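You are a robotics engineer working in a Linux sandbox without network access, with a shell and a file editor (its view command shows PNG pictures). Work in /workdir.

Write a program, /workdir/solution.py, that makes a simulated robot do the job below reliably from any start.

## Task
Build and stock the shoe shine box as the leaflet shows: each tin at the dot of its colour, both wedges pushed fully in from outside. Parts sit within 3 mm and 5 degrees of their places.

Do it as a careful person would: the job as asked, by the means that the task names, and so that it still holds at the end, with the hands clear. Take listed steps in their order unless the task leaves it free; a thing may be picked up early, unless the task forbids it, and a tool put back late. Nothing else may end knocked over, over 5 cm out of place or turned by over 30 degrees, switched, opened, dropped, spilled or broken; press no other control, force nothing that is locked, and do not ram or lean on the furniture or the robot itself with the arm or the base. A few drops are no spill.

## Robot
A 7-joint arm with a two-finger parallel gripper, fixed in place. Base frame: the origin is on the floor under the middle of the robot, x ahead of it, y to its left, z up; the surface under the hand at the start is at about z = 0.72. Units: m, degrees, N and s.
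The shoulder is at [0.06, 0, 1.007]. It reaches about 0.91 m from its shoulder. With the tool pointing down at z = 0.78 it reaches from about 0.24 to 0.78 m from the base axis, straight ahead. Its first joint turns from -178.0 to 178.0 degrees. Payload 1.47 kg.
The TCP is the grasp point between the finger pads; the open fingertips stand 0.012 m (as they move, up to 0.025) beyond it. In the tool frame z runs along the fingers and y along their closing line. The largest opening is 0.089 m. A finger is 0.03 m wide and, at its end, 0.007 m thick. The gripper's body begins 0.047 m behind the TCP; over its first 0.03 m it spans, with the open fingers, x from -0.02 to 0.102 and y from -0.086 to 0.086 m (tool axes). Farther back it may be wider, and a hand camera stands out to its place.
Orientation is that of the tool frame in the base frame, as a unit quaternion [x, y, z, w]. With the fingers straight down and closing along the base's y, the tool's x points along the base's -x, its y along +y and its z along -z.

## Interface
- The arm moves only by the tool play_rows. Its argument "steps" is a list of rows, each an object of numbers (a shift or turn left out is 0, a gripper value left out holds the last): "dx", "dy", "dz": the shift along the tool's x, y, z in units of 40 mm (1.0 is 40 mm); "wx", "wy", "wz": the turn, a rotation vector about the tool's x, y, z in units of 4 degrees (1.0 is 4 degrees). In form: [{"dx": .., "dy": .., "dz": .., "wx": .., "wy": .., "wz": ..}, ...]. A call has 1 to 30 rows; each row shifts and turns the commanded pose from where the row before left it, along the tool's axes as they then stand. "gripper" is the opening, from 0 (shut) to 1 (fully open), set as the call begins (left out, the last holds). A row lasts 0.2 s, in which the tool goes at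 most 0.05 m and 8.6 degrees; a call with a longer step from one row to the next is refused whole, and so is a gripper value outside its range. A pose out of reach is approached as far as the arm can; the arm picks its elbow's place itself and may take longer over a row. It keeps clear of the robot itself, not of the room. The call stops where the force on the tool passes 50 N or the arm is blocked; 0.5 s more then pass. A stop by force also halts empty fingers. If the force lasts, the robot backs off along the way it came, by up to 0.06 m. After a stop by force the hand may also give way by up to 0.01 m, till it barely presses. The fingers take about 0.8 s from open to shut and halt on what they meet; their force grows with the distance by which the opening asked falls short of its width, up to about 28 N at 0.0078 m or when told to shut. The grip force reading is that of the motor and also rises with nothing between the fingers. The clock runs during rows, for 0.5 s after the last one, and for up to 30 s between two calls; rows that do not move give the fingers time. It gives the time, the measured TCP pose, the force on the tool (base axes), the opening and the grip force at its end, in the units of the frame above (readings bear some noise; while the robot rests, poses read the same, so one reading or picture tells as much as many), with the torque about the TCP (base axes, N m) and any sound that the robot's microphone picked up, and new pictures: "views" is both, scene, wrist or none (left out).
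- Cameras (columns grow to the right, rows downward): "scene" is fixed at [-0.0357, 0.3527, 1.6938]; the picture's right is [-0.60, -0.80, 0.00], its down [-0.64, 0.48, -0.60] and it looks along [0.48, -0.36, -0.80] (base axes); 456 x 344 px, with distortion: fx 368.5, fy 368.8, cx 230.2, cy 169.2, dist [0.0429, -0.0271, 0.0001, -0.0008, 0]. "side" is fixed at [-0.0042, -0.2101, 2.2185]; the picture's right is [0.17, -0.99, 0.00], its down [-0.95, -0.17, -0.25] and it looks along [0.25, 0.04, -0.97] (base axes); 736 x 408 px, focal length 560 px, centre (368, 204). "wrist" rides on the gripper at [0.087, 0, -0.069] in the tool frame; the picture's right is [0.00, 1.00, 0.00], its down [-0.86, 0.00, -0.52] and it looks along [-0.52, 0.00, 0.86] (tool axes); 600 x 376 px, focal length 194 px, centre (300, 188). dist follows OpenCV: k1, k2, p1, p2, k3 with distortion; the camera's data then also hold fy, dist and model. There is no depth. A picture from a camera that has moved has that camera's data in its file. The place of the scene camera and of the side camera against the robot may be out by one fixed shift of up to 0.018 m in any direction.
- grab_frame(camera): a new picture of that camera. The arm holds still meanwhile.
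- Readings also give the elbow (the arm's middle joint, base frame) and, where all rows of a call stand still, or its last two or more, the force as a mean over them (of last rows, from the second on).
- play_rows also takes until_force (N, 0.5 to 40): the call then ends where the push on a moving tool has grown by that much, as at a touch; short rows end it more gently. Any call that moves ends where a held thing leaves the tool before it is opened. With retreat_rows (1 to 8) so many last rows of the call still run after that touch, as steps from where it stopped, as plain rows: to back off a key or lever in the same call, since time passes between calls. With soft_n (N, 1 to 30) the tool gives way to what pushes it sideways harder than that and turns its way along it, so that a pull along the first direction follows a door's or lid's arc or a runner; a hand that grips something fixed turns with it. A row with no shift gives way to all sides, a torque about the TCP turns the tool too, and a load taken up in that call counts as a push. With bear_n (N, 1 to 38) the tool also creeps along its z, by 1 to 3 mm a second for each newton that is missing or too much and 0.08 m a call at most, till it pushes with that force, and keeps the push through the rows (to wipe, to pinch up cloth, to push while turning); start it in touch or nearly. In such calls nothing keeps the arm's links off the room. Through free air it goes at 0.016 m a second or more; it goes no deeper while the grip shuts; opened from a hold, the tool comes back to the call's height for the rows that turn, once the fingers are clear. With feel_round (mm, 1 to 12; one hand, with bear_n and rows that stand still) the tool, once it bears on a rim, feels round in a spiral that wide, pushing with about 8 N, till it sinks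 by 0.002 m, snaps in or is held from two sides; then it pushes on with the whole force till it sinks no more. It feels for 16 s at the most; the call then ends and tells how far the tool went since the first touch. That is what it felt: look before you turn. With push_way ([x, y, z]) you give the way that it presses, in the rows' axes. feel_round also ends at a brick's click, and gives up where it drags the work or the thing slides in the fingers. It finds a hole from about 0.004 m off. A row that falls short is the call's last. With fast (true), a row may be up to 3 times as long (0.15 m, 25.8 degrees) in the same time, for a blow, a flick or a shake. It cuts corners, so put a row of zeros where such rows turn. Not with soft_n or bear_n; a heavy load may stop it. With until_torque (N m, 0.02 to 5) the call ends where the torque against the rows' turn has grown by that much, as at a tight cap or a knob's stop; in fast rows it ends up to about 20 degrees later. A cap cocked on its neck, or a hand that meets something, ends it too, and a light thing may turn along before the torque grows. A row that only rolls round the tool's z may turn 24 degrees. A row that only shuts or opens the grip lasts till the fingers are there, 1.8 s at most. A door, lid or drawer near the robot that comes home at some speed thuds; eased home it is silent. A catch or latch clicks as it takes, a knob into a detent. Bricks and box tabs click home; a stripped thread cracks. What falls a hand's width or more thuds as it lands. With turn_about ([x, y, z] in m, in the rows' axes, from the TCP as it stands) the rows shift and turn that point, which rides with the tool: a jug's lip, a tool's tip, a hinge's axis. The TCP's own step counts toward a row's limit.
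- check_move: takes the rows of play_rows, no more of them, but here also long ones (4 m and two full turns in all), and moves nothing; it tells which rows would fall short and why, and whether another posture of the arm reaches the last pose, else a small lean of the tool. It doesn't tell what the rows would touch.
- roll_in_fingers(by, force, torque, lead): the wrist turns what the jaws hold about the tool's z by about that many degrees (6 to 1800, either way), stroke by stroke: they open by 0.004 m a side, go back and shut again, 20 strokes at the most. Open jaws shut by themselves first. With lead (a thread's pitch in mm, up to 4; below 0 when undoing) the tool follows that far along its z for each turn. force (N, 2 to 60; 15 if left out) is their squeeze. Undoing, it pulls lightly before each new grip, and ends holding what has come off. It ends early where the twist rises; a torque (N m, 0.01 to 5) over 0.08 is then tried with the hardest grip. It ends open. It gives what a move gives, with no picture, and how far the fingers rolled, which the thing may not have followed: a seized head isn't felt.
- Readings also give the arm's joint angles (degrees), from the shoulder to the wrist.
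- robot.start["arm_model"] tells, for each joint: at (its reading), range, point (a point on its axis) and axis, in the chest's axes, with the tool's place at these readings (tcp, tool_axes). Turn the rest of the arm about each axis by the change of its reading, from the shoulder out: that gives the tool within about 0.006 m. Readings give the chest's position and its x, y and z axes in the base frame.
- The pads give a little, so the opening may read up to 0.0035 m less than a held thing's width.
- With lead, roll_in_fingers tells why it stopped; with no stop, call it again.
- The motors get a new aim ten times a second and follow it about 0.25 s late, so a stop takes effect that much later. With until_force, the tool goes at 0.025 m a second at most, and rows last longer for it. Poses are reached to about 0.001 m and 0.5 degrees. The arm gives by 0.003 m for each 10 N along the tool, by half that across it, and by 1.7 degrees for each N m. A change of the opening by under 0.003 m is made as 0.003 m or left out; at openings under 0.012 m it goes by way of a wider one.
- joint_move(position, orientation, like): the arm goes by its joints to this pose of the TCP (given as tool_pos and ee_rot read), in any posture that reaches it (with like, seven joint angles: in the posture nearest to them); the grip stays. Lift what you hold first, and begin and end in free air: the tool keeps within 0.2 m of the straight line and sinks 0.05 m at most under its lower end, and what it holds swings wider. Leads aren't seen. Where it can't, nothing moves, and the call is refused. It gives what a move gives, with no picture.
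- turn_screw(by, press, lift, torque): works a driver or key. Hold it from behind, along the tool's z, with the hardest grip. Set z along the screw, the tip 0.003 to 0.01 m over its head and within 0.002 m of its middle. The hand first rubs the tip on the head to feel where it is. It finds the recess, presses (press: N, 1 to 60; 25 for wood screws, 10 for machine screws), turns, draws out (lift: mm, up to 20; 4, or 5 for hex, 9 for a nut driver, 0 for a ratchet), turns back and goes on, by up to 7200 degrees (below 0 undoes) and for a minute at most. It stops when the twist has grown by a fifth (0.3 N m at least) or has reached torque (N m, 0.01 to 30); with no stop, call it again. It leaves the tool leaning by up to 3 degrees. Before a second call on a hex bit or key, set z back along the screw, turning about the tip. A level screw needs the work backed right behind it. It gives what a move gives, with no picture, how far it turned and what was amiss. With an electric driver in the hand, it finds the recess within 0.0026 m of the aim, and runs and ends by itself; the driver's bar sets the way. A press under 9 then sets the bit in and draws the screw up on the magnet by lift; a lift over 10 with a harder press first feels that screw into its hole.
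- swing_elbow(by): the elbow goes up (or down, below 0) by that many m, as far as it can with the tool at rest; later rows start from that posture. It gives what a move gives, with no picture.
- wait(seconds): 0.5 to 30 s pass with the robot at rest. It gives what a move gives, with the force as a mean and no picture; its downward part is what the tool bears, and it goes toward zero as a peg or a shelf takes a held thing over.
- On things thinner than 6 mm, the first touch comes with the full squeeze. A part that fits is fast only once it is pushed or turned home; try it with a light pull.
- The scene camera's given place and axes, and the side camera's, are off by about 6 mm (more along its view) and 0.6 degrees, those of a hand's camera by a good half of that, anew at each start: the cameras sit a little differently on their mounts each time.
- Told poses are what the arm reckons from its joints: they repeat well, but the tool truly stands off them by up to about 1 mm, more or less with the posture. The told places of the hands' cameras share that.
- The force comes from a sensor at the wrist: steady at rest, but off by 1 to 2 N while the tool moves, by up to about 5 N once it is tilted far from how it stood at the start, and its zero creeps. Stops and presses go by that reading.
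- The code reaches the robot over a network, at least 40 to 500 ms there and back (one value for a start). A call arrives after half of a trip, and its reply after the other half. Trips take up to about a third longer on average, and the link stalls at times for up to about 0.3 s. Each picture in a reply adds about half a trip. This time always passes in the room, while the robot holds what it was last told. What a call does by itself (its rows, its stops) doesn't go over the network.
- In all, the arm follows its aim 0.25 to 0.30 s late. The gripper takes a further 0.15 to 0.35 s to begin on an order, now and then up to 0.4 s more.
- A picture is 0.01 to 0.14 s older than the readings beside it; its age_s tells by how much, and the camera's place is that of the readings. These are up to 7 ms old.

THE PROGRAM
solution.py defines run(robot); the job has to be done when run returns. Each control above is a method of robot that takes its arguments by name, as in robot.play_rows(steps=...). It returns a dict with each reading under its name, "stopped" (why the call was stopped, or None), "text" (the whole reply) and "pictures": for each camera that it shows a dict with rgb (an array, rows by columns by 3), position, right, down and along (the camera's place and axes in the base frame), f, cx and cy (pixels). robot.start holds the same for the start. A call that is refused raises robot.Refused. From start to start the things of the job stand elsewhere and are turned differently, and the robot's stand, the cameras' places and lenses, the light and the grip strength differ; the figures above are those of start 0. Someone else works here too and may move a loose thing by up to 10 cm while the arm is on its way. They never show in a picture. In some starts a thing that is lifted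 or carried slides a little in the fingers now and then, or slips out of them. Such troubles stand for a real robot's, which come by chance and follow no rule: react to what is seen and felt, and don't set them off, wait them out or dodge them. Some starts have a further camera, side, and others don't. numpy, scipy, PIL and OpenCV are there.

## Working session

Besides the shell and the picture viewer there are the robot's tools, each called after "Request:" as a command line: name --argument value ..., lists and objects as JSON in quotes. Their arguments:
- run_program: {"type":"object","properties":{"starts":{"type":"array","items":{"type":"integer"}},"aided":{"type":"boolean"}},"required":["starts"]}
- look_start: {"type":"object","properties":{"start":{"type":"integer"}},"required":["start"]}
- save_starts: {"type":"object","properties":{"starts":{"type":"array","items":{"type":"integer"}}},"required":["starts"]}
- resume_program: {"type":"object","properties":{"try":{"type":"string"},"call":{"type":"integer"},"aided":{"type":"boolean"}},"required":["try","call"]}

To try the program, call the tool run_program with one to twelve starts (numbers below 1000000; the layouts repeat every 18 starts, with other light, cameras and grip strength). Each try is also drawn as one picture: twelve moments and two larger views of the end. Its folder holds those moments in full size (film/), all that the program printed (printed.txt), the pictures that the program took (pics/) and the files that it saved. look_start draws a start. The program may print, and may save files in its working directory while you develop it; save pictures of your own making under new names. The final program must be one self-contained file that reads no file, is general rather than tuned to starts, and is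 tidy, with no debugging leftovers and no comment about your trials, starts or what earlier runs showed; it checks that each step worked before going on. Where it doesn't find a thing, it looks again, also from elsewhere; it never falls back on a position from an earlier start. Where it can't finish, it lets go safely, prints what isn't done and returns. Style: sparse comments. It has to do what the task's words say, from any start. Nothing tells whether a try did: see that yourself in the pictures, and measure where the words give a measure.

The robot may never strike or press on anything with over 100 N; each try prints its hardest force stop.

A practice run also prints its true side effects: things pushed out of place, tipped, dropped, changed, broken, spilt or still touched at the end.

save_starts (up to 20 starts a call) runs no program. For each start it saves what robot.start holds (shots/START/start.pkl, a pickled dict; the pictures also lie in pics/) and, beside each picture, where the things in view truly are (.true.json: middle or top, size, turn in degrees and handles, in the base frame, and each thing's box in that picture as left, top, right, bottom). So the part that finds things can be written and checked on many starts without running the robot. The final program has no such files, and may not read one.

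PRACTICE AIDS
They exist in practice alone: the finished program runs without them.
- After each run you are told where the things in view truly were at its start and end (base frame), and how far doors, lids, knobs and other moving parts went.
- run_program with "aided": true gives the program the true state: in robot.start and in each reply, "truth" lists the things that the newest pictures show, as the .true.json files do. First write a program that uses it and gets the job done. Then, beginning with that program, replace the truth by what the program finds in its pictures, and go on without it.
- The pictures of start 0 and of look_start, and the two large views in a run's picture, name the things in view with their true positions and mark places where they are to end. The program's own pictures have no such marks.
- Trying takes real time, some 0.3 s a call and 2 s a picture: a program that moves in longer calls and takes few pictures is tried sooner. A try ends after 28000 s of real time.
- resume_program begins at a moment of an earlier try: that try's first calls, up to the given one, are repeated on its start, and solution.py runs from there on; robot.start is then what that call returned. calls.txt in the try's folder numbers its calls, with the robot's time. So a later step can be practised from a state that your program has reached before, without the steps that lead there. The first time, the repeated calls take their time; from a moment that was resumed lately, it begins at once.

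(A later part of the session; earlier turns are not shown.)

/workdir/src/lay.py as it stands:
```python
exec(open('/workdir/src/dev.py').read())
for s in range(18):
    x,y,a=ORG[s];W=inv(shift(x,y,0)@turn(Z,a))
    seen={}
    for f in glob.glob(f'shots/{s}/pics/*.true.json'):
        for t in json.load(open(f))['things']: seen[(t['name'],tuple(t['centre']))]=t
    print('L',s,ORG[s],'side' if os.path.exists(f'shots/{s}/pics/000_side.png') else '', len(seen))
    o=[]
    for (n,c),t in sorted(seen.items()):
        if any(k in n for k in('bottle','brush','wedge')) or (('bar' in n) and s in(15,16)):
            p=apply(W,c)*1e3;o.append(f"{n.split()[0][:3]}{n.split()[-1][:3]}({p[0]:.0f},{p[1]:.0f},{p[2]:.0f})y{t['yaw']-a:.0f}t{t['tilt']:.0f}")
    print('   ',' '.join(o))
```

```bash
cd /workdir; cat src/e_move.py src/f_scene.py src/x_survey.py src/dev.py src/mock.py src/t7.py src/t8.py src/build.py src/util.py
```

```text
DOWN = pose(axes=np.diag([1, -1, -1]))


def outward(point):
    return unit((point - SHOULDER) * (1, 1, 0))


class Mover(Arm):
    """Moves the hand, and what it holds, clear of the bodies that it knows."""

    def __init__(self, robot):
        super().__init__(robot)
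        self.fixtures = [Body("column", COLUMN, np.eye(4))]
        self.parts = []
        self.held, self.hold = None, None

    def standing(self, *apart):
        return [b for b in self.parts if b.T is not None and b is not self.held and b not in apart]

    def gap(self, movers, limit, *apart):
        for a, b in itertools.product(movers, self.standing(*apart) + self.fixtures):
            limit = a.gap(b, limit) if b not in apart else limit
        return limit

    def moving(self, tool):
        load = [Body("load", self.held.shape, tool @ self.hold)] if self.held else []
        return [Body("hand", hand_shape(self.opening), tool)] + load

    def clear_way(self, stops, room=0.025):
        """Whether the way through these postures keeps its distance, as far as its two ends allow."""
        tools = []
        for a, b in zip(stops, stops[1:]):
            n = int(np.abs(b - a) @ (0.6, 0.5, 0.3, 0.4, 0.2, 0.3, 0.15) * np.radians(1) / 0.025) + 2
            tools += [tool_at(q) for q in np.linspace(a, b, n)]
        ends = [(T[:3, 3], self.gap(self.moving(T), room)) for T in (tools[0], tools[-1])]
        for T in tools[len(tools) // 2::4] + tools:
            need = min([room] + [gap - MM + 0.2 * np.linalg.norm(T[:3, 3] - place) for place, gap in ends])
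            if self.gap(self.moving(T), need) < need:
                return False
        return True

    @staticmethod
    def raised(tool, height):
        inward = -outward(tool[:3, 3])
        steps = sorted(np.arange(-0.1, 0.3, 0.02), key=abs)
        joints = postures([pose(s * inward + max(0, height - tool[2, 3]) * Z) @ tool for s in steps])
        return [q for q in joints if not np.isnan(q[0])][:1]

    def route(self, goal):
        end = postures(goal)[0]
        if np.isnan(end[0]):
            raise Trouble("the pose is out of reach")
        if self.clear_way([self.joints, end]):
            return [end]
        for rise in (0.03, 0.07, 0.12, 0.18, 0.25, 0.32):
            height = max(self.tool[2, 3], goal[2, 3]) + rise
            first, second = self.raised(self.tool, height), self.raised(goal, height)
            for by_way_of in (first, second, first + second):
                if self.clear_way([self.joints] + by_way_of + [end]):
                    return by_way_of + [end]
        raise Trouble("there is no free way")

    def travel(self, goal):
        for stop in self.route(goal):
            for joints in np.linspace(self.joints, stop, int(abs(stop[0] - self.joints[0]) / 55) + 2)[1:]:
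                try:
                    arrived = self.swing(joints, tool_at(joints))
                except self.robot.Refused as refusal:
                    raise Trouble(f"a move was refused: {refusal}")
                if not arrived:
                    raise Trouble(f"a move was {self.stopped}")

    def vantages(self, target, distance, yaw):
        """Tool poses that show the target, best first. At yaw, the camera's side of the hand is to point."""
        out = outward(target)
        sight = CAMERA[:3, 3] + distance * unit(np.array([-0.25, 0, 1]))
        choices = itertools.product((0, 20, -20, 45, -45, 75, -75, 110, -110, 180), (0, 12, -12, 24, 36, 48), (0, 0.05, 0.1))
        choices = sorted(choices, key=lambda c: abs(c[0]) / 2 + abs(c[1]) + 400 * c[2])
        tools = np.array([pose(target) @ turn(np.cross(out, Z), lean) @ turn(Z, yaw + aside) @ DOWN @ pose(-sight - back * Z)
                          for aside, lean, back in choices])
        return (T for T in tools[~np.isnan(postures(tools)[:, 0])] if self.gap(self.moving(T), 0.02) >= 0.02)

    def look_at(self, target, distance, yaw):
        """A view of the target, or none if the hand can't get to one; as a list."""
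        for tool in itertools.islice(self.vantages(target, distance, yaw), 1):
            self.travel(tool)
            return [self.look()]
        return []


# ---------------------------------------------------------------- finding things

class Bench(Mover):
    """Keeps track of what lies where."""
    REGION = (-0.24, 0.23), (-0.68, 0.52)
    SURE, LIKELY = 0.5, 0.38

    def __init__(self, robot):
        super().__init__(robot)
        self.plate, self.frame, self.cradles = Body("base plate", PLATE), None, []

    def ground(self, x, y):
        """The height of the mat or the table, against the plate's top."""
        low, high = MAT.bounds
        inside = np.minimum(np.minimum(x - low[0], high[0] - x), high[1] - np.abs(y))
        return low[2] + (high[2] - low[2]) * np.clip(0.5 + inside / 0.03, 0, 1)

    def hiding(self, body):
        return self.standing(body) + self.cradles + ([Body("load", self.held.shape, self.tool @ self.hold)] if self.held else [])

    def judge(self, body, T, views, loose, reaches=(6, 4, 2.5, 2), axes=None):
        """Fits the body near T. Returns how well the pictures then bear it out, and its pose."""
        others = self.hiding(body)
        views = best_views(body.shape, T, views, others, 4)
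        T, quality = fit(body.shape, T, views, loose, others, reaches, self.frame[:3, :3] if axes is None else axes)
        return quality * min(1, colour_fit(body.shape, T, views, others) / 0.33), T

    def search(self, part, scan, rests):
        taken = self.standing(part)
        found = [c for rest, period in rests for c in scan.candidates(part.shape, rest, period, 6, taken)]
        found = [T for _, T in sorted(found, key=lambda c: -c[0])[:8]]
        found = sorted((self.judge(part, T, scan.views, (6, 6, 4, 5, 5, 6)) for T in found), key=lambda c: -c[0])
        for _, T in found[:2]:
            back = pose(apply(T, part.shape.centre))
            found.append(self.judge(part, back @ turn(Z, 180) @ inv(back) @ T, scan.views, (4, 4, 3, 4, 4, 4)))
        for merit, T in sorted(found, key=lambda c: -c[0]):
            if all(Body(part.name, part.shape, T).gap(other, 0) > -4 * MM for other in taken):
                return merit, T
        return 0, None

    def find(self, part, scan):
        merit, T = self.search(part, scan, part.kind.rests[:1])
        if merit < self.SURE + 0.2 and part.kind.rests[1:]:
            merit, T = max((merit, T), self.search(part, scan, part.kind.rests[1:]), key=lambda c: c[0])
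        part.T, part.merit = T if merit > self.LIKELY else None, merit
        return part.T is not None
import os,sys,time
sys.path.insert(0,'/workdir/src')
from util import ORG
def run(robot):
    n=int(os.getcwd().split('start')[-1])%18
    m=Mover(robot);x,y,a=ORG[n]
    B=shift(x,y,.751)@turn(Z,a)@shift(-.003)
    az=heading(outward(m.tool[:3,3]))
    m.look()
    for d in (0,):
        m.travel(pose(SHOULDER)@turn(Z,az+d)@shift(.42,0,.08)@turn(Y,-15)@DOWN);m.look()
    m.fixtures+=[Body('table',TABLE,B),Body('mat',MAT,B),Body('leaflets',LEAFLETS,B),Body('unseen',UNSEEN,B)]
    t=time.process_time()
    for yaw in (-110,-40,40,110):
        m.look_at(B[:3,3],.26,a+yaw)
    for px,py in [(.11,.33),(-.05,.33),(-.05,.12),(.11,.12),(.11,-.12),(-.05,-.12),(-.05,-.32),(.11,-.32),(.11,-.5),(-.05,-.5)]:
        if not m.look_at(apply(B,(px,py,-.02)),.28,a):print('none',px,py)
    print('t',m.reply['time_s'],round(time.process_time()-t,1))
import sys,json,glob,os,pickle
sys.path.insert(0,'/workdir/src')
for f in sorted(glob.glob('/workdir/src/[a-h]_*.py')): exec(compile(open(f).read(),f,'exec'))
from util import loadpic,ORG
np.set_printoptions(precision=3,suppress=True,linewidth=170)
CAMT=pose((.0865,0,-.0701),np.array([[0,1,0],[-.8558,0,-.5173],[-.5173,0,.8558]]).T)
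def loadview(path,opening=.089):
    c=loadpic(path);T=pose(c['position'],np.c_[c['right'],c['down'],c['along']]);v=View(c,opening);v.path=path;return v
def draw(v,bodies,s=3,pad=12,others=(),size=None,gamma=.75,full=False):
    im=cv2.resize((255*(v.rgb[...,::-1]/255)**gamma).astype('u1'),None,fx=s,fy=s,interpolation=cv2.INTER_CUBIC);allp=[]
    for b in bodies:
        _,px,_=v.outline(b.shape,b.T,others);allp.append(px)
        for p in px:cv2.circle(im,tuple(int(k) for k in np.round(((p+.5)*s-.5)*4)),4,(255,0,255),-1,cv2.LINE_AA,2)
    allp=np.vstack(allp)
    if full or not len(allp):out=im
    else:
        lo=np.maximum((allp.min(0)-pad)*s,0).astype(int);hi=((allp.max(0)+pad)*s).astype(int);out=im[lo[1]:hi[1],lo[0]:hi[0]]
    out=out[::-1,::-1]
    if size:
        k=min(size[0]/out.shape[1],size[1]/out.shape[0]);out=cv2.resize(out,None,fx=k,fy=k,interpolation=cv2.INTER_AREA)[:size[1],:size[0]]
        out=np.pad(out,((0,size[1]-out.shape[0]),(0,size[0]-out.shape[1]),(0,0)))
    return np.ascontiguousarray(out)
def sheet(ims,cols,out='/workdir/v/m.png'):
    ims=list(ims)
    while len(ims)%cols:ims.append(ims[0]*0)
    cv2.imwrite(out,np.vstack([np.hstack(ims[i:i+cols]) for i in range(0,len(ims),cols)]))
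def show(T):return np.r_[T[:3,3]*1e3,Rotation.from_matrix(T[:3,:3]).as_euler('xyz',degrees=True)].round(2)
def surveys(): return sorted(glob.glob('/workdir/runs/00[78]_start*'),key=lambda d:int(d.split('start')[-1])%18)
def layout(d): return int(d.rstrip('/').split('start')[-1])%18
def load_run(d): return [loadview(p) for p in sorted(glob.glob(d+'/pics/*wrist.png'))]
def truth(n):
    seen={}
    for f in glob.glob(f'/workdir/shots/{n}/pics/*.true.json'):
        for t in json.load(open(f))['things']: seen[(t['name'],tuple(np.round(t['centre'],2)))]=t
    return list(seen.values())
exec(open('/workdir/src/dev.py').read())
class Refused(Exception):pass
class Mock:
    Refused=Refused
    def __init__(s,n):
        s.start=pickle.load(open(f'/workdir/shots/{n}/start.pkl','rb'));s.r=dict(s.start);s.T=pose(s.r['tool_pos'],Rotation.from_quat(s.r['ee_rot']).as_matrix());s.calls=0;s.log=[]
    def rep(s):
        s.calls+=1;s.r.update(tool_pos=s.T[:3,3].copy(),ee_rot=Rotation.from_matrix(s.T[:3,:3]).as_quat(),time_s=s.calls);return dict(s.r)
    def joint_move(s,position,orientation,like):
        s.T=pose(position,Rotation.from_quat(orientation).as_matrix());s.r['joint angles']=like;s.log.append(np.round(like));return s.rep()
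    def play_rows(s,steps,gripper=None,**k):
        for r in steps:s.T=s.T@twist(np.r_[[r.get(k,0)*.04 for k in('dx','dy','dz')],[np.radians(4*r.get(k,0)) for k in('wx','wy','wz')]])
        if gripper is not None:s.r['opening']=gripper*.089
        q=postures(s.T)[0]
        if not np.isnan(q[0]):s.r['joint angles']=q
        return s.rep()
    def grab_frame(s,camera):
        C=s.T@CAMERA;return dict(pictures=dict(wrist=dict(s.start['pictures']['wrist'],position=C[:3,3],right=C[:3,0],down=C[:3,1],along=C[:3,2])))
exec(open('/workdir/src/mock.py').read())
import time
C=pickle.load(open('v/cal.pkl','rb'))
def parts():
    return ([Part('bar',BAR_KIND)]+[Part('slat',SLAT_KIND) for i in(0,1)]+[Part('panel',PANEL_KIND) for i in(0,1)]+[Part('foot',FOOTREST_KIND),Part('bowl',BOWL_KIND)]
    +[Part(c+' buffing',BRUSH_KINDS[c]) for c in('red','beige','black')]+[Part('bottle',BOTTLE_KIND) for i in(0,1)]+[Part(c+' polish',TIN_KINDS[c]) for c in('blue','red','brown','black')]
    +[Part('dauber',DAUBER_KIND)]+[Part('wedge',WEDGE_KIND) for i in(0,1)])
for d in surveys()[int(sys.argv[1]):int(sys.argv[2])]:
    n=layout(d);V=load_run(d)[3:];P,View.mount=C[n];tr=truth(n);t=time.time()
    View.pine=np.median(np.vstack([v.sample(v.linear,v.project(apply(P,PLATE.skin[PLATE.normal[:,2]>.9]))[None])[0] for v in V[:4]]),0)
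    b=Bench(Mock(n));b.plate.T=P;b.frame=pose(P[:3,3])@turn(Z,heading(P[:3,0]));b.parts=[b.plate]+parts();sc=Scan(V,b.frame,*b.REGION,b.ground);o=[]
    for p in b.parts[1:]:
        b.find(p,sc);TT=[np.array(x['centre'])+[0,0,P[2,3]-.751] for x in tr if p.name in x['name']]
        e=-1 if p.T is None else min([np.linalg.norm(p.centre-q) for q in TT] or [0])*1e3
        o.append(p.name[:3]+f'{p.merit*100:.0f}'+(f'!{e:.0f}' if e>3 or e<0 else ''))
    print(n,round(time.time()-t),' '.join(o),flush=True);pickle.dump([(p.name,p.T) for p in b.standing()],open(f'v/known{n}.pkl','wb'))
exec(open('/workdir/src/dev.py').read())
C=pickle.load(open('v/cal.pkl','rb'));D={layout(d):d for d in surveys()}
SH={'base plate':PLATE,'bar':BAR,'slat':SLAT,'panel':PANEL,'foot':FOOTREST,'bowl':BOWL,'bottle':BOTTLE,'dauber':DAUBER,'wedge':WEDGE}
def shp(n):
    c=n.split()[0];return SH.get(n) or (TINS[c] if 'polish' in n else BRUSHES[c])
ims=[]
for a in sys.argv[1:]:
    n,nm,i=a.split(':');n=int(n);V=load_run(D[n])[3:];P,View.mount=C[n];known=[Body(k,shp(k),T) for k,T in pickle.load(open(f'v/known{n}.pkl','rb'))]
    b=[k for k in known if k.name.startswith(nm)][int(i)];o=[k for k in known if k is not b]
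    vs=best_views(b.shape,b.T,V,o,4)
    ims+=[draw(v,[b],5,14,o,size=(400,300)) for v in vs];ims+=[ims[0]*0]*(4-len(vs))
sheet(ims,4)
import sys,glob
s=''.join(open(f).read() for f in sorted(glob.glob('/workdir/src/[a-h]_*.py')))
for f in sys.argv[1:]: s+='\n\n'+open('/workdir/src/'+f).read()
compile(s,'solution.py','exec');open('/workdir/solution.py','w').write(s);print(len(s.splitlines()),'lines')
import json,numpy as np,cv2
def loadpic(path):
    d=json.load(open(path.replace('.png','.json')))
    d={k:(np.array(v,float) if isinstance(v,list) else v) for k,v in d.items()}
    d['rgb']=cv2.imread(path)[...,::-1].copy()
    return d
def ray(c,u,v):
    x=np.array([[[u,v]]],float)
    K=np.array([[c['f'],0,c['cx']],[0,c.get('fy',c['f']),c['cy']],[0,0,1]])
    x=cv2.undistortPoints(x,K,np.array(c.get('dist',np.zeros(5)),float))[0,0]
    d=c['right']*x[0]+c['down']*x[1]+c['along']
    return d/np.linalg.norm(d)
def tri(obs):
    A=np.zeros((3,3));b=np.zeros(3)
    for c,u,v in obs:
        d=ray(c,u,v);M=np.eye(3)-np.outer(d,d);A+=M;b+=M@c['position']
    return np.linalg.solve(A,b)
def onz(c,u,v,z):
    d=ray(c,u,v);return c['position']+d*(z-c['position'][2])/d[2]
ORG={0:(.44,-.07,0),1:(.396,.298,45),2:(.326,.368,45),3:(.432,.262,45),4:(.396,.368,45),5:(.44,-.17,0),6:(.466,.298,45),7:(.432,.404,45),8:(.432,.262,45),9:(.44,.03,0),10:(.432,.332,45),11:(.44,-.12,0),12:(.466,.368,45),13:(.44,-.02,0),14:(.44,.03,0),15:(.466,.298,45),16:(.39,.08,0),17:(.36,.404,45)}
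from scipy.spatial.transform import Rotation as Rot
def corr(c,e):
    """apply camera offset e (3 shift m, 3 rot rad) in camera axes"""
    M=np.c_[c['right'],c['down'],c['along']];d=dict(c)
    d['position']=c['position']+M@e[:3];M=M@Rot.from_rotvec(e[3:6]).as_matrix()
    d['right'],d['down'],d['along']=M.T;return d
def proj(c,P):
    P=P-c['position'];z=P@c['along']
    return np.stack([c['cx']+c['f']*(P@c['right'])/z,c['cy']+c['f']*(P@c['down'])/z],-1)
def ortho(c,o,ax,ay,xr,yr,ppm,grid=10,off=-0.5):
    """image with right=ax, up=ay; ranges in mm"""
    xs=np.arange(xr[0],xr[1],1/ppm);ys=np.arange(yr[1],yr[0],-1/ppm)
    X,Y=np.meshgrid(xs,ys);P=np.array(o)+X[...,None]*np.array(ax)/1e3+Y[...,None]*np.array(ay)/1e3
    uv=(proj(c,P)+off).astype('f4');im=cv2.remap(c['rgb'][...,::-1],uv[...,0],uv[...,1],cv2.INTER_CUBIC)
    return gridded(im,xr,yr,ppm,grid)
def gridded(im,xr,yr,ppm,grid):
    if not grid:return im
    ov=im.copy()
    for x in range(int(np.ceil(xr[0]/grid)*grid),int(xr[1]),grid):
        u=int(round((x-xr[0])*ppm));cv2.line(ov,(u,0),(u,im.shape[0]),(255,255,0),1)
    for y in range(int(np.ceil(yr[0]/grid)*grid),int(yr[1]),grid):
        v=int(round((yr[1]-y)*ppm));cv2.line(ov,(0,v),(im.shape[1],v),(255,255,0),1)
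    im=cv2.addWeighted(im,.75,ov,.25,0)
    st=grid*(1 if grid*ppm>34 else 2)
    for x in range(int(np.ceil(xr[0]/st)*st),int(xr[1]),st):cv2.putText(im,str(x),(int((x-xr[0])*ppm)-10,10),0,.38,(0,255,255),1)
    for y in range(int(np.ceil(yr[0]/st)*st),int(yr[1]),st):cv2.putText(im,str(y),(0,int((yr[1]-y)*ppm)+4),0,.38,(0,255,255),1)
    return im
```

```bash
cd /workdir; python src/lay.py; ls runs; ls runs/008*| head -40; ls v
```

```text
L 0 (0.44, -0.07, 0) side 16
    beibru(-45,-365,746)y-86t0 blabru(-115,-365,746)y-94t0 darwed(-166,318,739)y-21t0 darwed(-125,-268,739)y-90t0 whibot(39,-447,768)y143t0 whibot(68,-354,768)y59t0
L 1 (0.396, 0.298, 45) side 16
    beibru(-124,-463,745)y-128t9 blabru(-128,-337,746)y111t0 darwed(-174,239,739)y-44t0 darwed(-124,-107,739)y-95t0 whibot(139,-305,768)y-215t0 whibot(49,-486,734)y132t90
L 2 (0.326, 0.368, 45) side 16
    beibru(-13,-424,746)y-164t0 blabru(-116,-365,746)y-94t0 darwed(-193,146,730)y97t0 darwed(-102,-245,739)y-164t0 whibot(83,-416,768)y81t0 whibot(176,-494,735)y-175t90
L 3 (0.432, 0.262, 45) side 16
    beibru(9,-400,746)y-23t0 blabru(-126,-420,746)y-139t0 darwed(-177,257,739)y44t0 darwed(-134,-94,739)y2t0 whibot(-117,-254,768)y17t0 whibot(-58,-259,768)y-13t0
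L 4 (0.396, 0.368, 45) side 16
    beibru(30,-441,746)y129t0 blabru(-131,-368,746)y-157t0 darwed(-96,305,739)y19t0 darwed(-27,-263,739)y66t0 whibot(3,-351,768)y-82t0 whibot(114,-306,768)y-91t0
L 5 (0.44, -0.17, 0) side 16
    beibru(-63,-333,746)y97t0 blabru(34,-352,746)y110t0 darwed(-171,299,739)y66t0 darwed(-121,-284,739)y-77t0 whibot(-126,-120,768)y-148t0 whibot(-79,-501,753)y-66t56
L 6 (0.466, 0.298, 45) side 16
    beibru(-45,-366,746)y-86t0 blabru(-128,-421,746)y135t0 darwed(-113,129,739)y-89t0 darwed(80,-317,739)y-152t0 whibot(-130,-330,768)y-12t0 whibot(38,-445,768)y-66t0
L 7 (0.432, 0.404, 45) side 16
    beibru(24,-315,746)y-167t0 blabru(-127,-453,746)y-100t7 darwed(-94,241,739)y-195t0 darwed(-126,-66,739)y-91t0 whibot(-100,-326,768)y-92t0 whibot(58,-427,768)y-136t0
L 8 (0.432, 0.262, 45) side 16
    beibru(-36,-428,746)y-77t0 blabru(-116,-365,746)y-94t0 darwed(-177,242,739)y-6t0 darwed(-119,-158,739)y-75t0 whibot(-70,-271,768)y-83t0 whibot(117,-411,768)y-166t0
L 9 (0.44, 0.03, 0) side 16
    beibru(-20,-447,746)y144t0 blabru(-62,-333,746)y-92t0 darwed(-185,296,733)y170t90 darwed(-125,-268,739)y-90t0 whibot(13,-311,768)y-103t0 whibot(96,-440,768)y123t0
L 10 (0.432, 0.332, 45) side 16
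    beibru(144,-489,736)y-175t86 blabru(-114,-441,746)y-176t0 darwed(-140,161,739)y-158t0 darwed(-68,-273,739)y-117t0 whibot(-129,-354,768)y-61t0 whibot(78,-341,768)y-182t0
L 11 (0.44, -0.12, 0) side 16
    beibru(-67,-368,746)y-172t0 blabru(22,-485,736)y3t86 darwed(-185,278,733)y177t90 darwed(-41,-270,739)y-57t0 whibot(109,-307,768)y-41t0 whibot(117,-436,768)y-142t0
L 12 (0.466, 0.368, 45) side 16
    beibru(-134,-95,746)y103t0 blabru(34,-366,746)y95t0 darwed(-166,308,739)y-197t0 darwed(-105,-284,739)y28t0 whibot(-58,-491,737)y19t86 whibot(47,-492,735)y-21t90
L 13 (0.44, -0.02, 0) side 16
    beibru(-135,-442,746)y-21t0 blabru(-130,-354,746)y12t0 darwed(-163,145,739)y24t0 darwed(-62,-292,739)y158t0 whibot(-75,-236,768)y98t0 whibot(1,-369,768)y-158t0
L 14 (0.44, 0.03, 0) side 16
    beibru(8,-350,746)y134t0 blabru(-129,-457,746)y63t10 darwed(-130,-124,739)y86t0 darwed(-128,238,739)y-169t0 whibot(-33,-252,768)y104t0 whibot(134,-421,768)y-8t0
L 15 (0.466, 0.298, 45) side 16
    beibru(30,-428,746)y-194t0 blabru(-115,-366,746)y-94t0 darwed(-139,317,739)y-105t0 darwed(-91,-284,739)y26t0 pinbar(181,14,744)y109t5 whibot(-55,-492,737)y-162t86 whibot(143,-404,768)y-70t0
L 16 (0.39, 0.08, 0) side 16
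    beibru(-111,-353,746)y105t0 blabru(-131,-490,739)y170t78 darwed(-150,139,739)y161t0 darwed(87,-302,739)y133t0 pinbar(131,10,748)y86t0 whibot(14,-490,735)y150t90 whibot(147,-500,734)y179t90
L 17 (0.36, 0.404, 45) side 16
    beibru(-21,-429,746)y78t0 blabru(142,-443,746)y88t0 darwed(-139,308,739)y71t0 darwed(-57,-267,739)y111t0 whibot(-100,-319,768)y82t0 whibot(-81,-469,759)y25t0
002_start1
003_start0
004_start0
005_start0
006_start0
007_start16
007_start5
008_start18
008_start19
008_start20
008_start25
008_start27
008_start28
008_start29
008_start30
008_start31
008_start32
008_start33
008_start35
runs/008_start18:
calls.txt
film
film.png
pics
printed.txt
solution.py

runs/008_start19:
calls.txt
film
film.png
pics
printed.txt
solution.py

runs/008_start20:
calls.txt
film
film.png
pics
printed.txt
solution.py

runs/008_start25:
calls.txt
film
film.png
pics
printed.txt
solution.py

runs/008_start27:
calls.txt
film
film.png
pics
printed.txt
solution.py

cal.pkl
col.pkl
e0.npy
e1.npy
known0.pkl
known1.pkl
known10.pkl
known11.pkl
known12.pkl
known13.pkl
known14.pkl
known15.pkl
known16.pkl
known17.pkl
known2.pkl
known5.pkl
known7.pkl
known9.pkl
m.png
scene0.png
side0.png
sides0.png
sides1.png
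sides2.png
wrist0.png
```

View /workdir/start0/pics/000_scene.png

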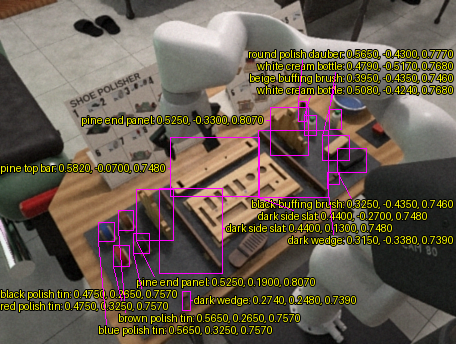

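```bash
cd /workdir; ls runs/004_start0/pics | head -40; python - <<'E'
import cv2,numpy as np,glob
fs=sorted(glob.glob('runs/004_start0/pics/*wrist.png'))
print(fs)
ims=[cv2.imread(f)[::-1,::-1] for f in fs[5:14]]
cv2.imwrite('v/m.png',np.vstack([np.hstack(ims[i:i+3]) for i in (0,3,6)]))
E
cat runs/006_start0/printed.txt | head -60; cat runs/006_start0/solution.py | tail -80
```

```text
000_scene.json
000_scene.png
000_side.json
000_side.png
000_wrist.json
000_wrist.png
004_wrist.json
004_wrist.png
006_wrist.json
006_wrist.png
007_wrist.json
007_wrist.png
009_wrist.json
009_wrist.png
010_wrist.json
010_wrist.png
011_wrist.json
011_wrist.png
012_wrist.json
012_wrist.png
014_wrist.json
014_wrist.png
015_wrist.json
015_wrist.png
016_wrist.json
016_wrist.png
021_wrist.json
021_wrist.png
024_wrist.json
024_wrist.png
026_wrist.json
026_wrist.png
029_wrist.json
029_wrist.png
031_wrist.json
031_wrist.png
034_wrist.json
034_wrist.png
036_wrist.json
036_wrist.png
['runs/004_start0/pics/000_wrist.png', 'runs/004_start0/pics/004_wrist.png', 'runs/004_start0/pics/006_wrist.png', 'runs/004_start0/pics/007_wrist.png', 'runs/004_start0/pics/009_wrist.png', 'runs/004_start0/pics/010_wrist.png', 'runs/004_start0/pics/011_wrist.png', 'runs/004_start0/pics/012_wrist.png', 'runs/004_start0/pics/014_wrist.png', 'runs/004_start0/pics/015_wrist.png', 'runs/004_start0/pics/016_wrist.png', 'runs/004_start0/pics/021_wrist.png', 'runs/004_start0/pics/024_wrist.png', 'runs/004_start0/pics/026_wrist.png', 'runs/004_start0/pics/029_wrist.png', 'runs/004_start0/pics/031_wrist.png', 'runs/004_start0/pics/034_wrist.png', 'runs/004_start0/pics/036_wrist.png', 'runs/004_start0/pics/037_wrist.png', 'runs/004_start0/pics/038_wrist.png', 'runs/004_start0/pics/040_wrist.png', 'runs/004_start0/pics/041_wrist.png',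 'runs/004_start0/pics/042_wrist.png', 'runs/004_start0/pics/044_wrist.png', 'runs/004_start0/pics/045_wrist.png', 'runs/004_start0/pics/049_wrist.png', 'runs/004_start0/pics/050_wrist.png', 'runs/004_start0/pics/055_wrist.png', 'runs/004_start0/pics/056_wrist.png', 'runs/004_start0/pics/057_wrist.png']
jgo [-13. -19.  -0. 158.  -0.  42. -13.] [-12.6, -19.4, -0.1, 157.7, -0.4, 41.7, -12.3] [-0.2  0.3 -0.5] 3.3 None
grip 0 0.0 22.7 [0.0, 0.1, 0.1] [0.0, 0.0, 0.0] [365.7 -69.6 849.7] 5.1
rep 2 err [-0.1 -0.6  0.4] [0.23 0.23 0.  ] F [0.1, -0.1, -0.1] [0.02, 0.02, -0.01] None dt 1.1
rep 1 err [-0.6 -0.3  0.2] [-0.57  0.    0.  ] F [0.0, 0.0, 0.2] [0.0, 0.0, 0.0] None dt 0.8
rep 1 err [0.1 0.6 0.2] [0.11 0.11 0.  ] F [0.1, 0.0, -0.1] [0.01, 0.01, 0.01] None dt 0.9
rep 1 err [ 0.6 -0.5 -0.4] [0.11 0.11 0.  ] F [-0.1, 0.5, 0.1] [-0.06, -0.01, 0.0] None dt 0.9
dict_keys(['stopped', 'text', 'time_s', 'tool_pos', 'ee_rot', 'force', 'ft_torque', 'opening', 'grip_force', 'joint angles', 'elbow', "joints allow a turn about the tool's z of", 'chest position', 'chest axes', 'pictures'])
small 0.0003 1 err [-0.6  0.8 -0.4] [-0.23 -0.34  0.  ] F [-0.2, 0.3, 0.0] [-0.04, -0.02, 0.0] None dt 0.9
small 0.0006 1 err [ 0.4 -0.4  0. ] [0.11 0.11 0.  ] F [0.2, 0.2, 0.0] [-0.03, 0.03, 0.0] None dt 0.8
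small 0.0003 1 err [ 0.6  0.  -0.1] [0.11 0.11 0.  ] F [0.3, 0.1, 0.1] [-0.01, 0.05, 0.0] None dt 0.9
small 0 1 err [-0.7 -0.2  0.9] [0.11 0.11 0.  ] F [0.3, 0.0, -0.1] [0.0, 0.04, -0.01] None dt 0.8
small -0.0005 1 err [ 0.1  0.4 -0.4] [-0.23 -0.34  0.  ] F [-0.2, 0.1, 0.1] [-0.01, -0.02, 0.0] None dt 0.9
 3 err [ 0.1 -0.4 -0.2] [0.11 0.11 0.  ] F [0.08, 0.07, -0.04] [0.0, 0.01, 0.0] None dt 1.2
 3 err [ 0.  -0.3 -0.2] [0.11 0.11 0.  ] F [0.08, 0.08, -0.05] [0.0, 0.03, 0.01] None dt 1.3
 1 err [0.1 0.5 0.5] [-0.11 -0.11 -0.11] F [0.5, 0.2, 0.2] [-0.02, 0.06, 0.01] None dt 0.8
touch 0.004 4 err [-0.3  0.5  7.4] [-0.11 -0.11  0.  ] F [-0.1, 0.1, 0.8] [-0.02, 0.01, 0.01] stopped in row 4: the force on the tool changed by as much as was asked; the commanded pose now lies on the row's line, as far along as the tool got dt 1.5
[ 0.37 -0.07  0.78]
time_s: 19.0
tool_pos: [0.3655, -0.0695, 0.7754]
ee_rot: [1.0, 0.0, 0.001, 0.001]
force: [-0.1, 0.1, 0.5]
mean force: [-0.15, 0.16, 0.56]
ft_torque: [-0.01, 0.0, 0.0]
opening: 0.0
grip_force: 22.3
joint angles: [-12.2, -5.0, -0.6, 161.0, -0.4, 23.8, -12.4]
elbow: [0.086, -0.0061, 1.3031]
chest position: [-0.0001, -0.0, 1.0071]
chest axes: [[1.0, 0.0, 0.0], [0.0, 1.0, 0.0], [0.0, 0.0, 1.0]]
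 1 err [ 0.2 -0.5  0.4] [0.11 0.23 0.11] F [-0.3, 0.0, -0.2] [-0.01, -0.03, 0.0] None dt 2.0
touch 0.001 15 err [ 0.5 -0.1  7.8] [0.11 0.23 0.  ] F [0.0, 0.0, 0.4] [0.0, 0.02, 0.0] stopped in row 9: the force on the tool changed by as much as was asked; the commanded pose now lies on the row's line, as far along as the tool got dt 2.4
[ 0.37 -0.07  0.78]

 1 err [-1.3 -0.3 -0.1] [-0.23 -0.23  0.  ] F [-0.1, 0.2, -0.1] [-0.03, 0.0, 0.0] None dt 0.9
touch 0.0005 28 err [-0.1 -0.5  7.5] [-0.23 -0.23  0.  ] F [0.0, 0.2, 0.3] [-0.04, 0.0, 0.01] stopped in row 15: the force on the tool changed by as much as was asked; the commanded pose now lies on the row's line, as far along as the tool got dt 3.6
[ 0.37 -0.07  0.78]

press 0.778 3 err [-0.2  0.6  0.1] [0.11 0.23 0.  ] F [0.16, 0.1, 0.07] [-0.02, 0.03, -0.01] None dt 1.3
press 0.776 3 err [ 0.8 -0.2  0.2] [0.11 0.23 0.  ] F [0.02, 0.21, -0.02] [-0.03, 0.0, 0.0] None dt 1.2
press 0.775 3 err [-1.  -0.2  0.5] [ 0.23 -0.46  0.  ] F [0.12, 0.33, 1.66] [-0.03, 0.02, -0.01] None dt 1.3
press 0.774 3 err [-0.5 -0.3  1.4] [-0.23  0.   -0.11] F [-4.21, -0.36, 7.1] [-0.01, -0.02, 0.01] None dt 1.2
press 0.773 3 err [-0.5 -0.2  2.3] [-0.23  0.   -0.11] F [-6.26, -1.37, 13.88] [-0.02, 0.06, 0.01] None dt 1.2
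press 0.772 3 err [-0.3 -0.5  3.3] [0.46 0.11 0.11] F [-12.27, -0.9, 23.82] [-0.02, 0.09, -0.03] None dt 1.3
 3 err [ 0.9  1.6 -8.3] [ 0.11 -0.11  0.34] F [0.1, 0.2, 0.0] [-0.03, 0.02, 0.0] None dt 1.2
grip 0.034 0.0338 0.0 [0.1, 0.0, -0.1] [0.0, 0.01, 0.0] [366.9 -68.5 851.8] 36.8
jgo [ 33.   6.  -0. 116.   0.  58.  33.] [25.2, 6.3, 7.5, 115.8, -0.9, 57.9, 33.1] [ 0.  -1.1  0.1] 39.3 None
 3 err [0.2 0.2 0.2] [-0.11  0.11  0.11] F [0.2, 0.2, 0.4] [-0.03, 0.02, 0.01] None dt 1.2
 2 err [-0.6  0.7 -0.1] [-0.11  0.11  0.11] F [0.0, 0.0, 0.0] [0.0, 0.01, 0.0] None dt 1.9
 1 err [ 0.4 -0.2 -0.6] [ 0.34 -0.11 -0.34] F [-0.2, -0.1, -0.1] [-0.01, 0.0, 0.0] None dt 0.9
grip 0 0.0179 28.0 [0.0, 0.3, -0.1] [-0.02, 0.02, 0.0] [475.6 265.4 780.4] 44.7
 8 err [-0.6  0.4  0.8] [-0.11  0.11 -0.11] F [0.2, 0.1, -0.8] [-0.01, 0.02, 0.0] None dt 2.3
jgo [  5.  -9.  -0. 133.  -0.  56.   5.] [4.2, -8.6, 0.6, 132.7, 0.0, 56.0, 4.8] [0.6 0.6 0. ] 49.2 None
 7 err [-0.7 -0.3  0. ] [ 0.23 -0.11  0.  ] F [0.1, 0.1, -0.4] [-0.01, 0.02, 0.0] None dt 2.9
 1 err [ 0.4 -0.2  0.5] [-0.11  0.34  0.  ] F [0.7, 0.5, -0.3] [-0.07, 0.09, 0.01] None dt 0.8
tin 0.002 24 err [ 1.   0.  17.7] [-0.11  0.23  0.  ] F [0.0, -0.1, 0.1] [0.01, 0.01, 0.0] stopped in row 8: the force on the tool changed by as much as was asked; the commanded pose now lies on the row's line, as far along as the tool got dt 2.2
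[0.47 0.04 0.8 ]
 1 err [-0.9 -0.1 -0.4] [-0.   -0.46  0.  ] F [0.2, 0.2, -0.7] [-0.03, 0.03, 0.0] None dt 0.9
 1 err [0.  0.6 0.5] [-0.11  0.23  0.  ] F [0.1, 0.3, -0.4] [-0.05, 0.02, 0.0] None dt 0.8
tin 0.0012 24 err [ 0.2 -0.8  3.7] [ 0.11 -0.   -0.11] F [0.6, -0.8, 0.4] [-0.03, 0.08, 0.0] stopped in row 22: the force on the tool changed by as much as was asked; the commanded pose now lies on the row's line, as far along as the tool got dt 5.2
[0.47 0.03 0.79]
        t=t+R@(JP[i]-Ri@JP[i]);R=R@Ri
    return R@T0+t,R@R0,np.array(P),np.array(A)
def ik(p,R,q=None):
    if q is None:
        w=p-R[:,2]*.247;a=np.arctan2(w[1],w[0]-.06)
        best=None
        for j7 in (0,2,-2):
            r=ik(p,R,np.array([a,.3,0,1.5,0,1.2,j7]))
            if r is not None:return r
        return None
    q=q.copy()
    for it in range(100):
        t,Rc,P,A=fk(q)
        e=np.r_[p-t,.3*Rot.from_matrix(R@Rc.T).as_rotvec(),-.02*q[2]]
        J=np.vstack([np.cross(A,t-P).T,.3*A.T,[0,0,.02,0,0,0,0]])
        if np.linalg.norm(e[:6])<1e-4 and it>10:return q
        d=np.linalg.solve(J.T@J+1e-4*np.eye(7),J.T@e);d*=min(1,.4/np.abs(d).max())
        q=np.clip(q+d,LO+.05,HI-.05)
    return None
def jgo(a,p,R,view=True):
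    p=np.array(p,float);q=ik(p,R)
    if q is None: print('no ik',p);return
    try:
        r=a.take(a.r.joint_move(position=p.tolist(),orientation=Rot.from_matrix(R).as_quat().tolist(),like=np.degrees(q).tolist()))
    except a.r.Refused as e:
        print('refused',p,e);return
    print('jgo',np.degrees(q).round(),r['joint angles'],((a.p-p)*1000).round(1),r['time_s'],r['stopped'])
    if view:a.r.grab_frame(camera='wrist')
def toolR(z,x):
    z=np.array(z,float);z/=np.linalg.norm(z);x=np.array(x,float);x-=z*(x@z);x/=np.linalg.norm(x)
    return np.c_[x,np.cross(z,x),z]
def run(robot):
    np.set_printoptions(precision=2,suppress=True)
    a=Arm(robot)
    B=np.array([.44-.0043,-.07,0]);O=np.array([.44,-.07,0])
    def mv(p,R,step=.04,still=0,tag='',**k):
        p=np.array(p,float);rows=a.rows(p,R,step)+[{}]*still
        t0=a.last['time_s']
        r=a.take(robot.play_rows(steps=rows[:30],**k))
        print(tag,len(rows),'err',(a.p-p)*1e3,np.degrees(Rot.from_matrix(a.R@R.T).as_rotvec()),'F',r.get('mean force',r['force']),r['ft_torque'],r['stopped'],'dt %.1f'%(r['time_s']-t0))
        return r
    def grip(w):
        r=a.take(robot.play_rows(steps=[{}],gripper=w/.089));print('grip',w,r['opening'],r['grip_force'],r['force'],r['ft_torque'],a.p*1e3,r['time_s'])
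    R=down(180)
    jgo(a,B+[-.07,0,.85],R,0);grip(0)
    p=B+[-.07,0,.79]
    for i in range(4):r=mv(p,R,tag='rep')
    print(r.keys())
    for d in (.0003,.0006,.0003,0,-.0005):mv(p+[d,d,0],R,tag='small %g'%d)
    mv(p,R,still=2);mv(p,R,still=2)
    for st in (.004,.001,.0005):
        mv(B+[-.07,0,.782],R)
        r=mv(B+[-.07,0,.768],R,st,until_force=3,tag='touch %g'%st);print(a.p)
        print(robot.wait(seconds=.5)['text'] if st==.004 else '')
    for z in (.778,.776,.775,.774,.773,.772):
        mv(B+[-.07,0,z],R,still=2,tag='press %g'%z)
    mv(B+[-.07,0,.86],R);grip(.034)
    jgo(a,O+[.035,.335,.93],R,0)
    mv(O+[.035,.335,.82],R,views='wrist');mv(O+[.035,.335,.781],R,.02);mv(O+[.035,.335,.781],R);grip(0)
    mv(O+[.035,.335,.93],R,.02,views='wrist')
    jgo(a,B+[.033,.104,.93],R,0)
    for off in (0.002,.0012,.0007,0):
        mv(B+[.033,.104+off,.808],R,.02,views='wrist' if off==0 else 'none');mv(B+[.033,.104+off,.808],R)
        mv(B+[.033,.104+off,.785],R,.001,until_force=4,tag='tin %g'%off);print(a.p)
    grip(.028);mv(B+[.033,.104,.93],R,.02,views='wrist');grip(.04)
    jgo(a,O+[.085,.26,.96],R,0)
    mv(O+[.085,.26,.878],R,.02);mv(O+[.085,.26,.878],R,views='wrist');grip(0)
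    mv(O+[.085,.26,.95],R,.01,views='wrist')
    jgo(a,B+[0,.138,.95],R,0)
    for off in ((0,.002),(0,.0012),(0.003,0),(.0015,0),(0,0)):
        mv(B+[off[0],.138+off[1],.904],R,.02,views='wrist' if off==(0,0) else 'none');mv(B+[off[0],.138+off[1],.904],R)
        mv(B+[off[0],.138+off[1],.876],R,.001,until_force=4,tag='panel %s'%(off,));print(a.p)
    grip(.03);mv(B+[0,.138,.97],R,.02,views='wrist')
    jgo(a,O+[.085,-.26,.96],R,0)
    mv(O+[.085,-.26,.878],R,.02);grip(0);mv(O+[.085,-.26,.97],R,.02)
    jgo(a,O+[-.08,-.04,1.0],R,0)
    jgo(a,B+[.0,-.03,.93],R,0)
    jgo(a,B+[.0,.06,.88],down(180,0,-45),0)
    grip(.089)
    mv(B+[.0,.06,.98],down(180,0,-45));jgo(a,B+[0,-.03,.95],R);jgo(a,B+[-.06,-.03,.87],R);jgo(a,B+[0,-.06,.87],down(-90))
```

View /workdir/v/m.png

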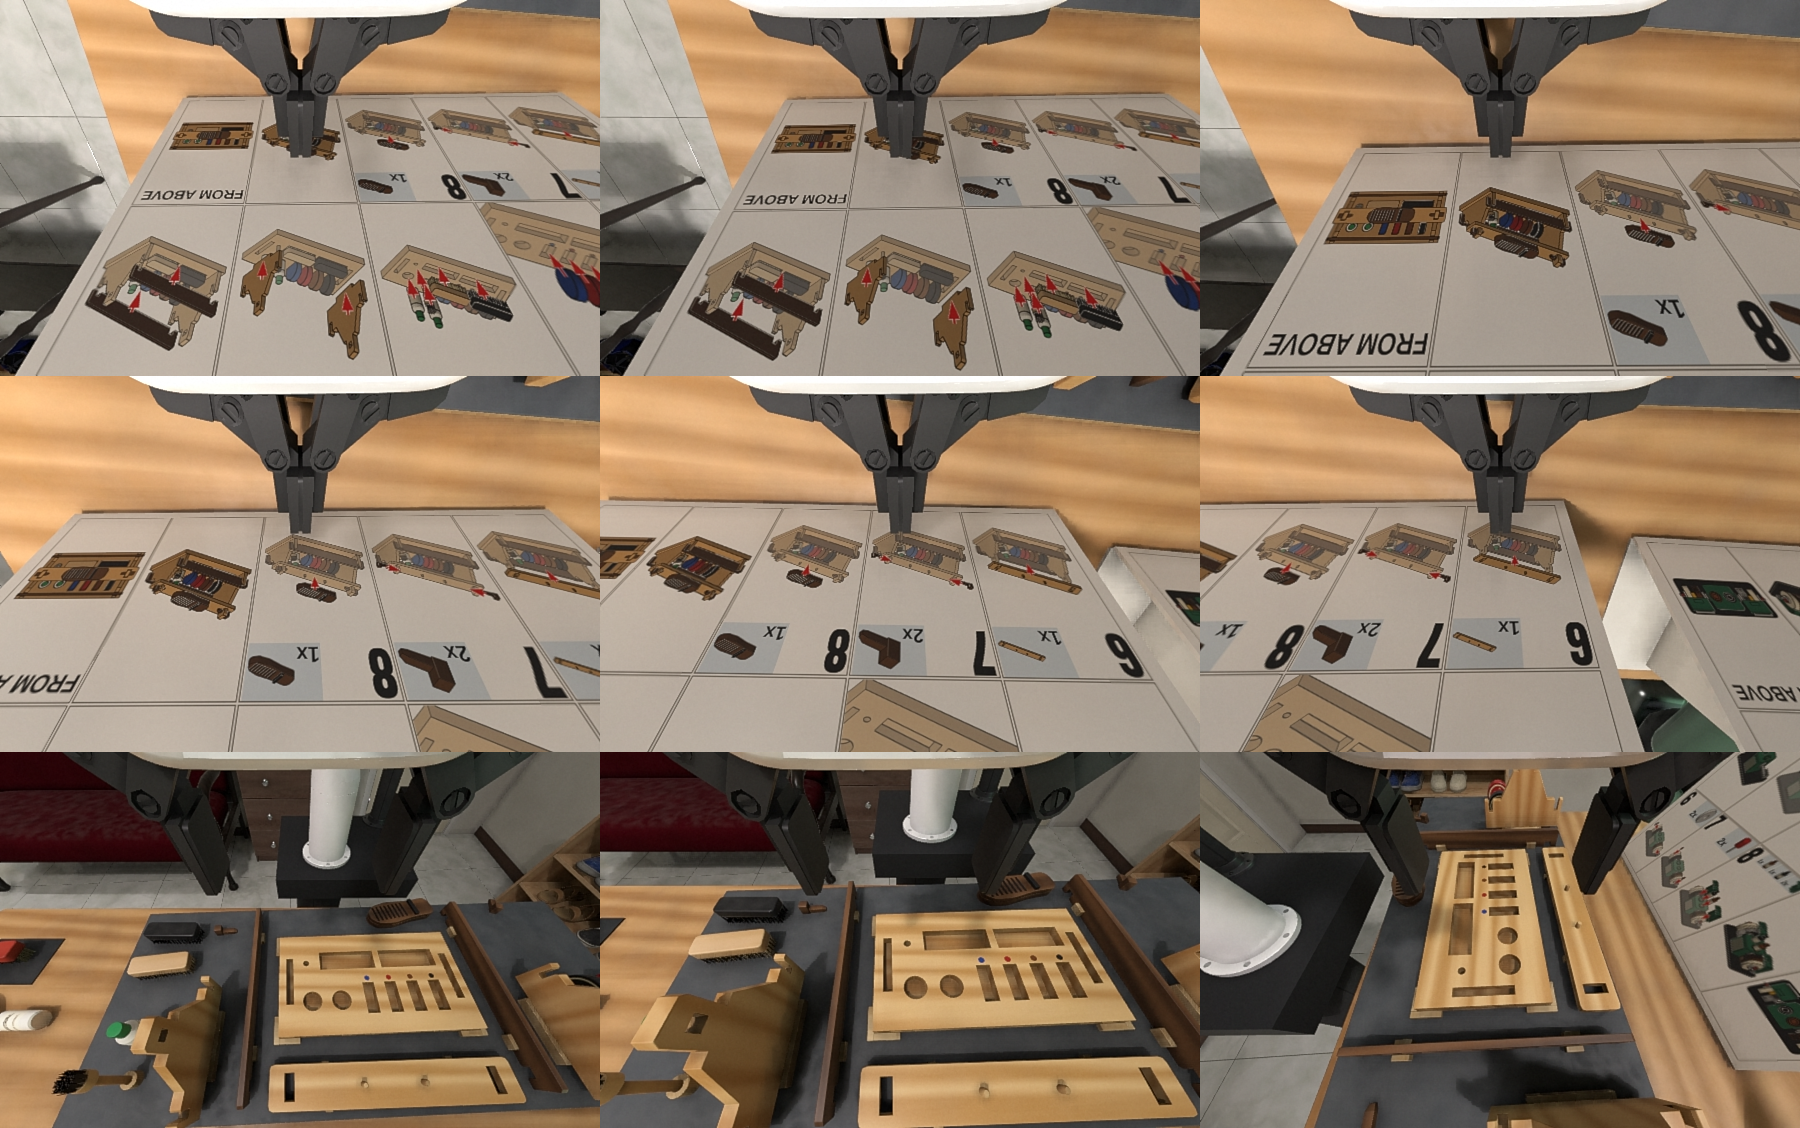

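```bash
cd /workdir; export OMP_NUM_THREADS=1 OPENBLAS_NUM_THREADS=1; python - <<'E'
import cv2,numpy as np,glob
fs=sorted(glob.glob('runs/008_start28/pics/*wrist.png'))
print(len(fs))
ims=[cv2.imread(f) for f in [fs[i] for i in (1,2,3,5,13,14,15,16,8)]]
cv2.imwrite('v/m.png',np.vstack([np.hstack(ims[i:i+3]) for i in (0,3,6)]))
E
```

```text
17
```

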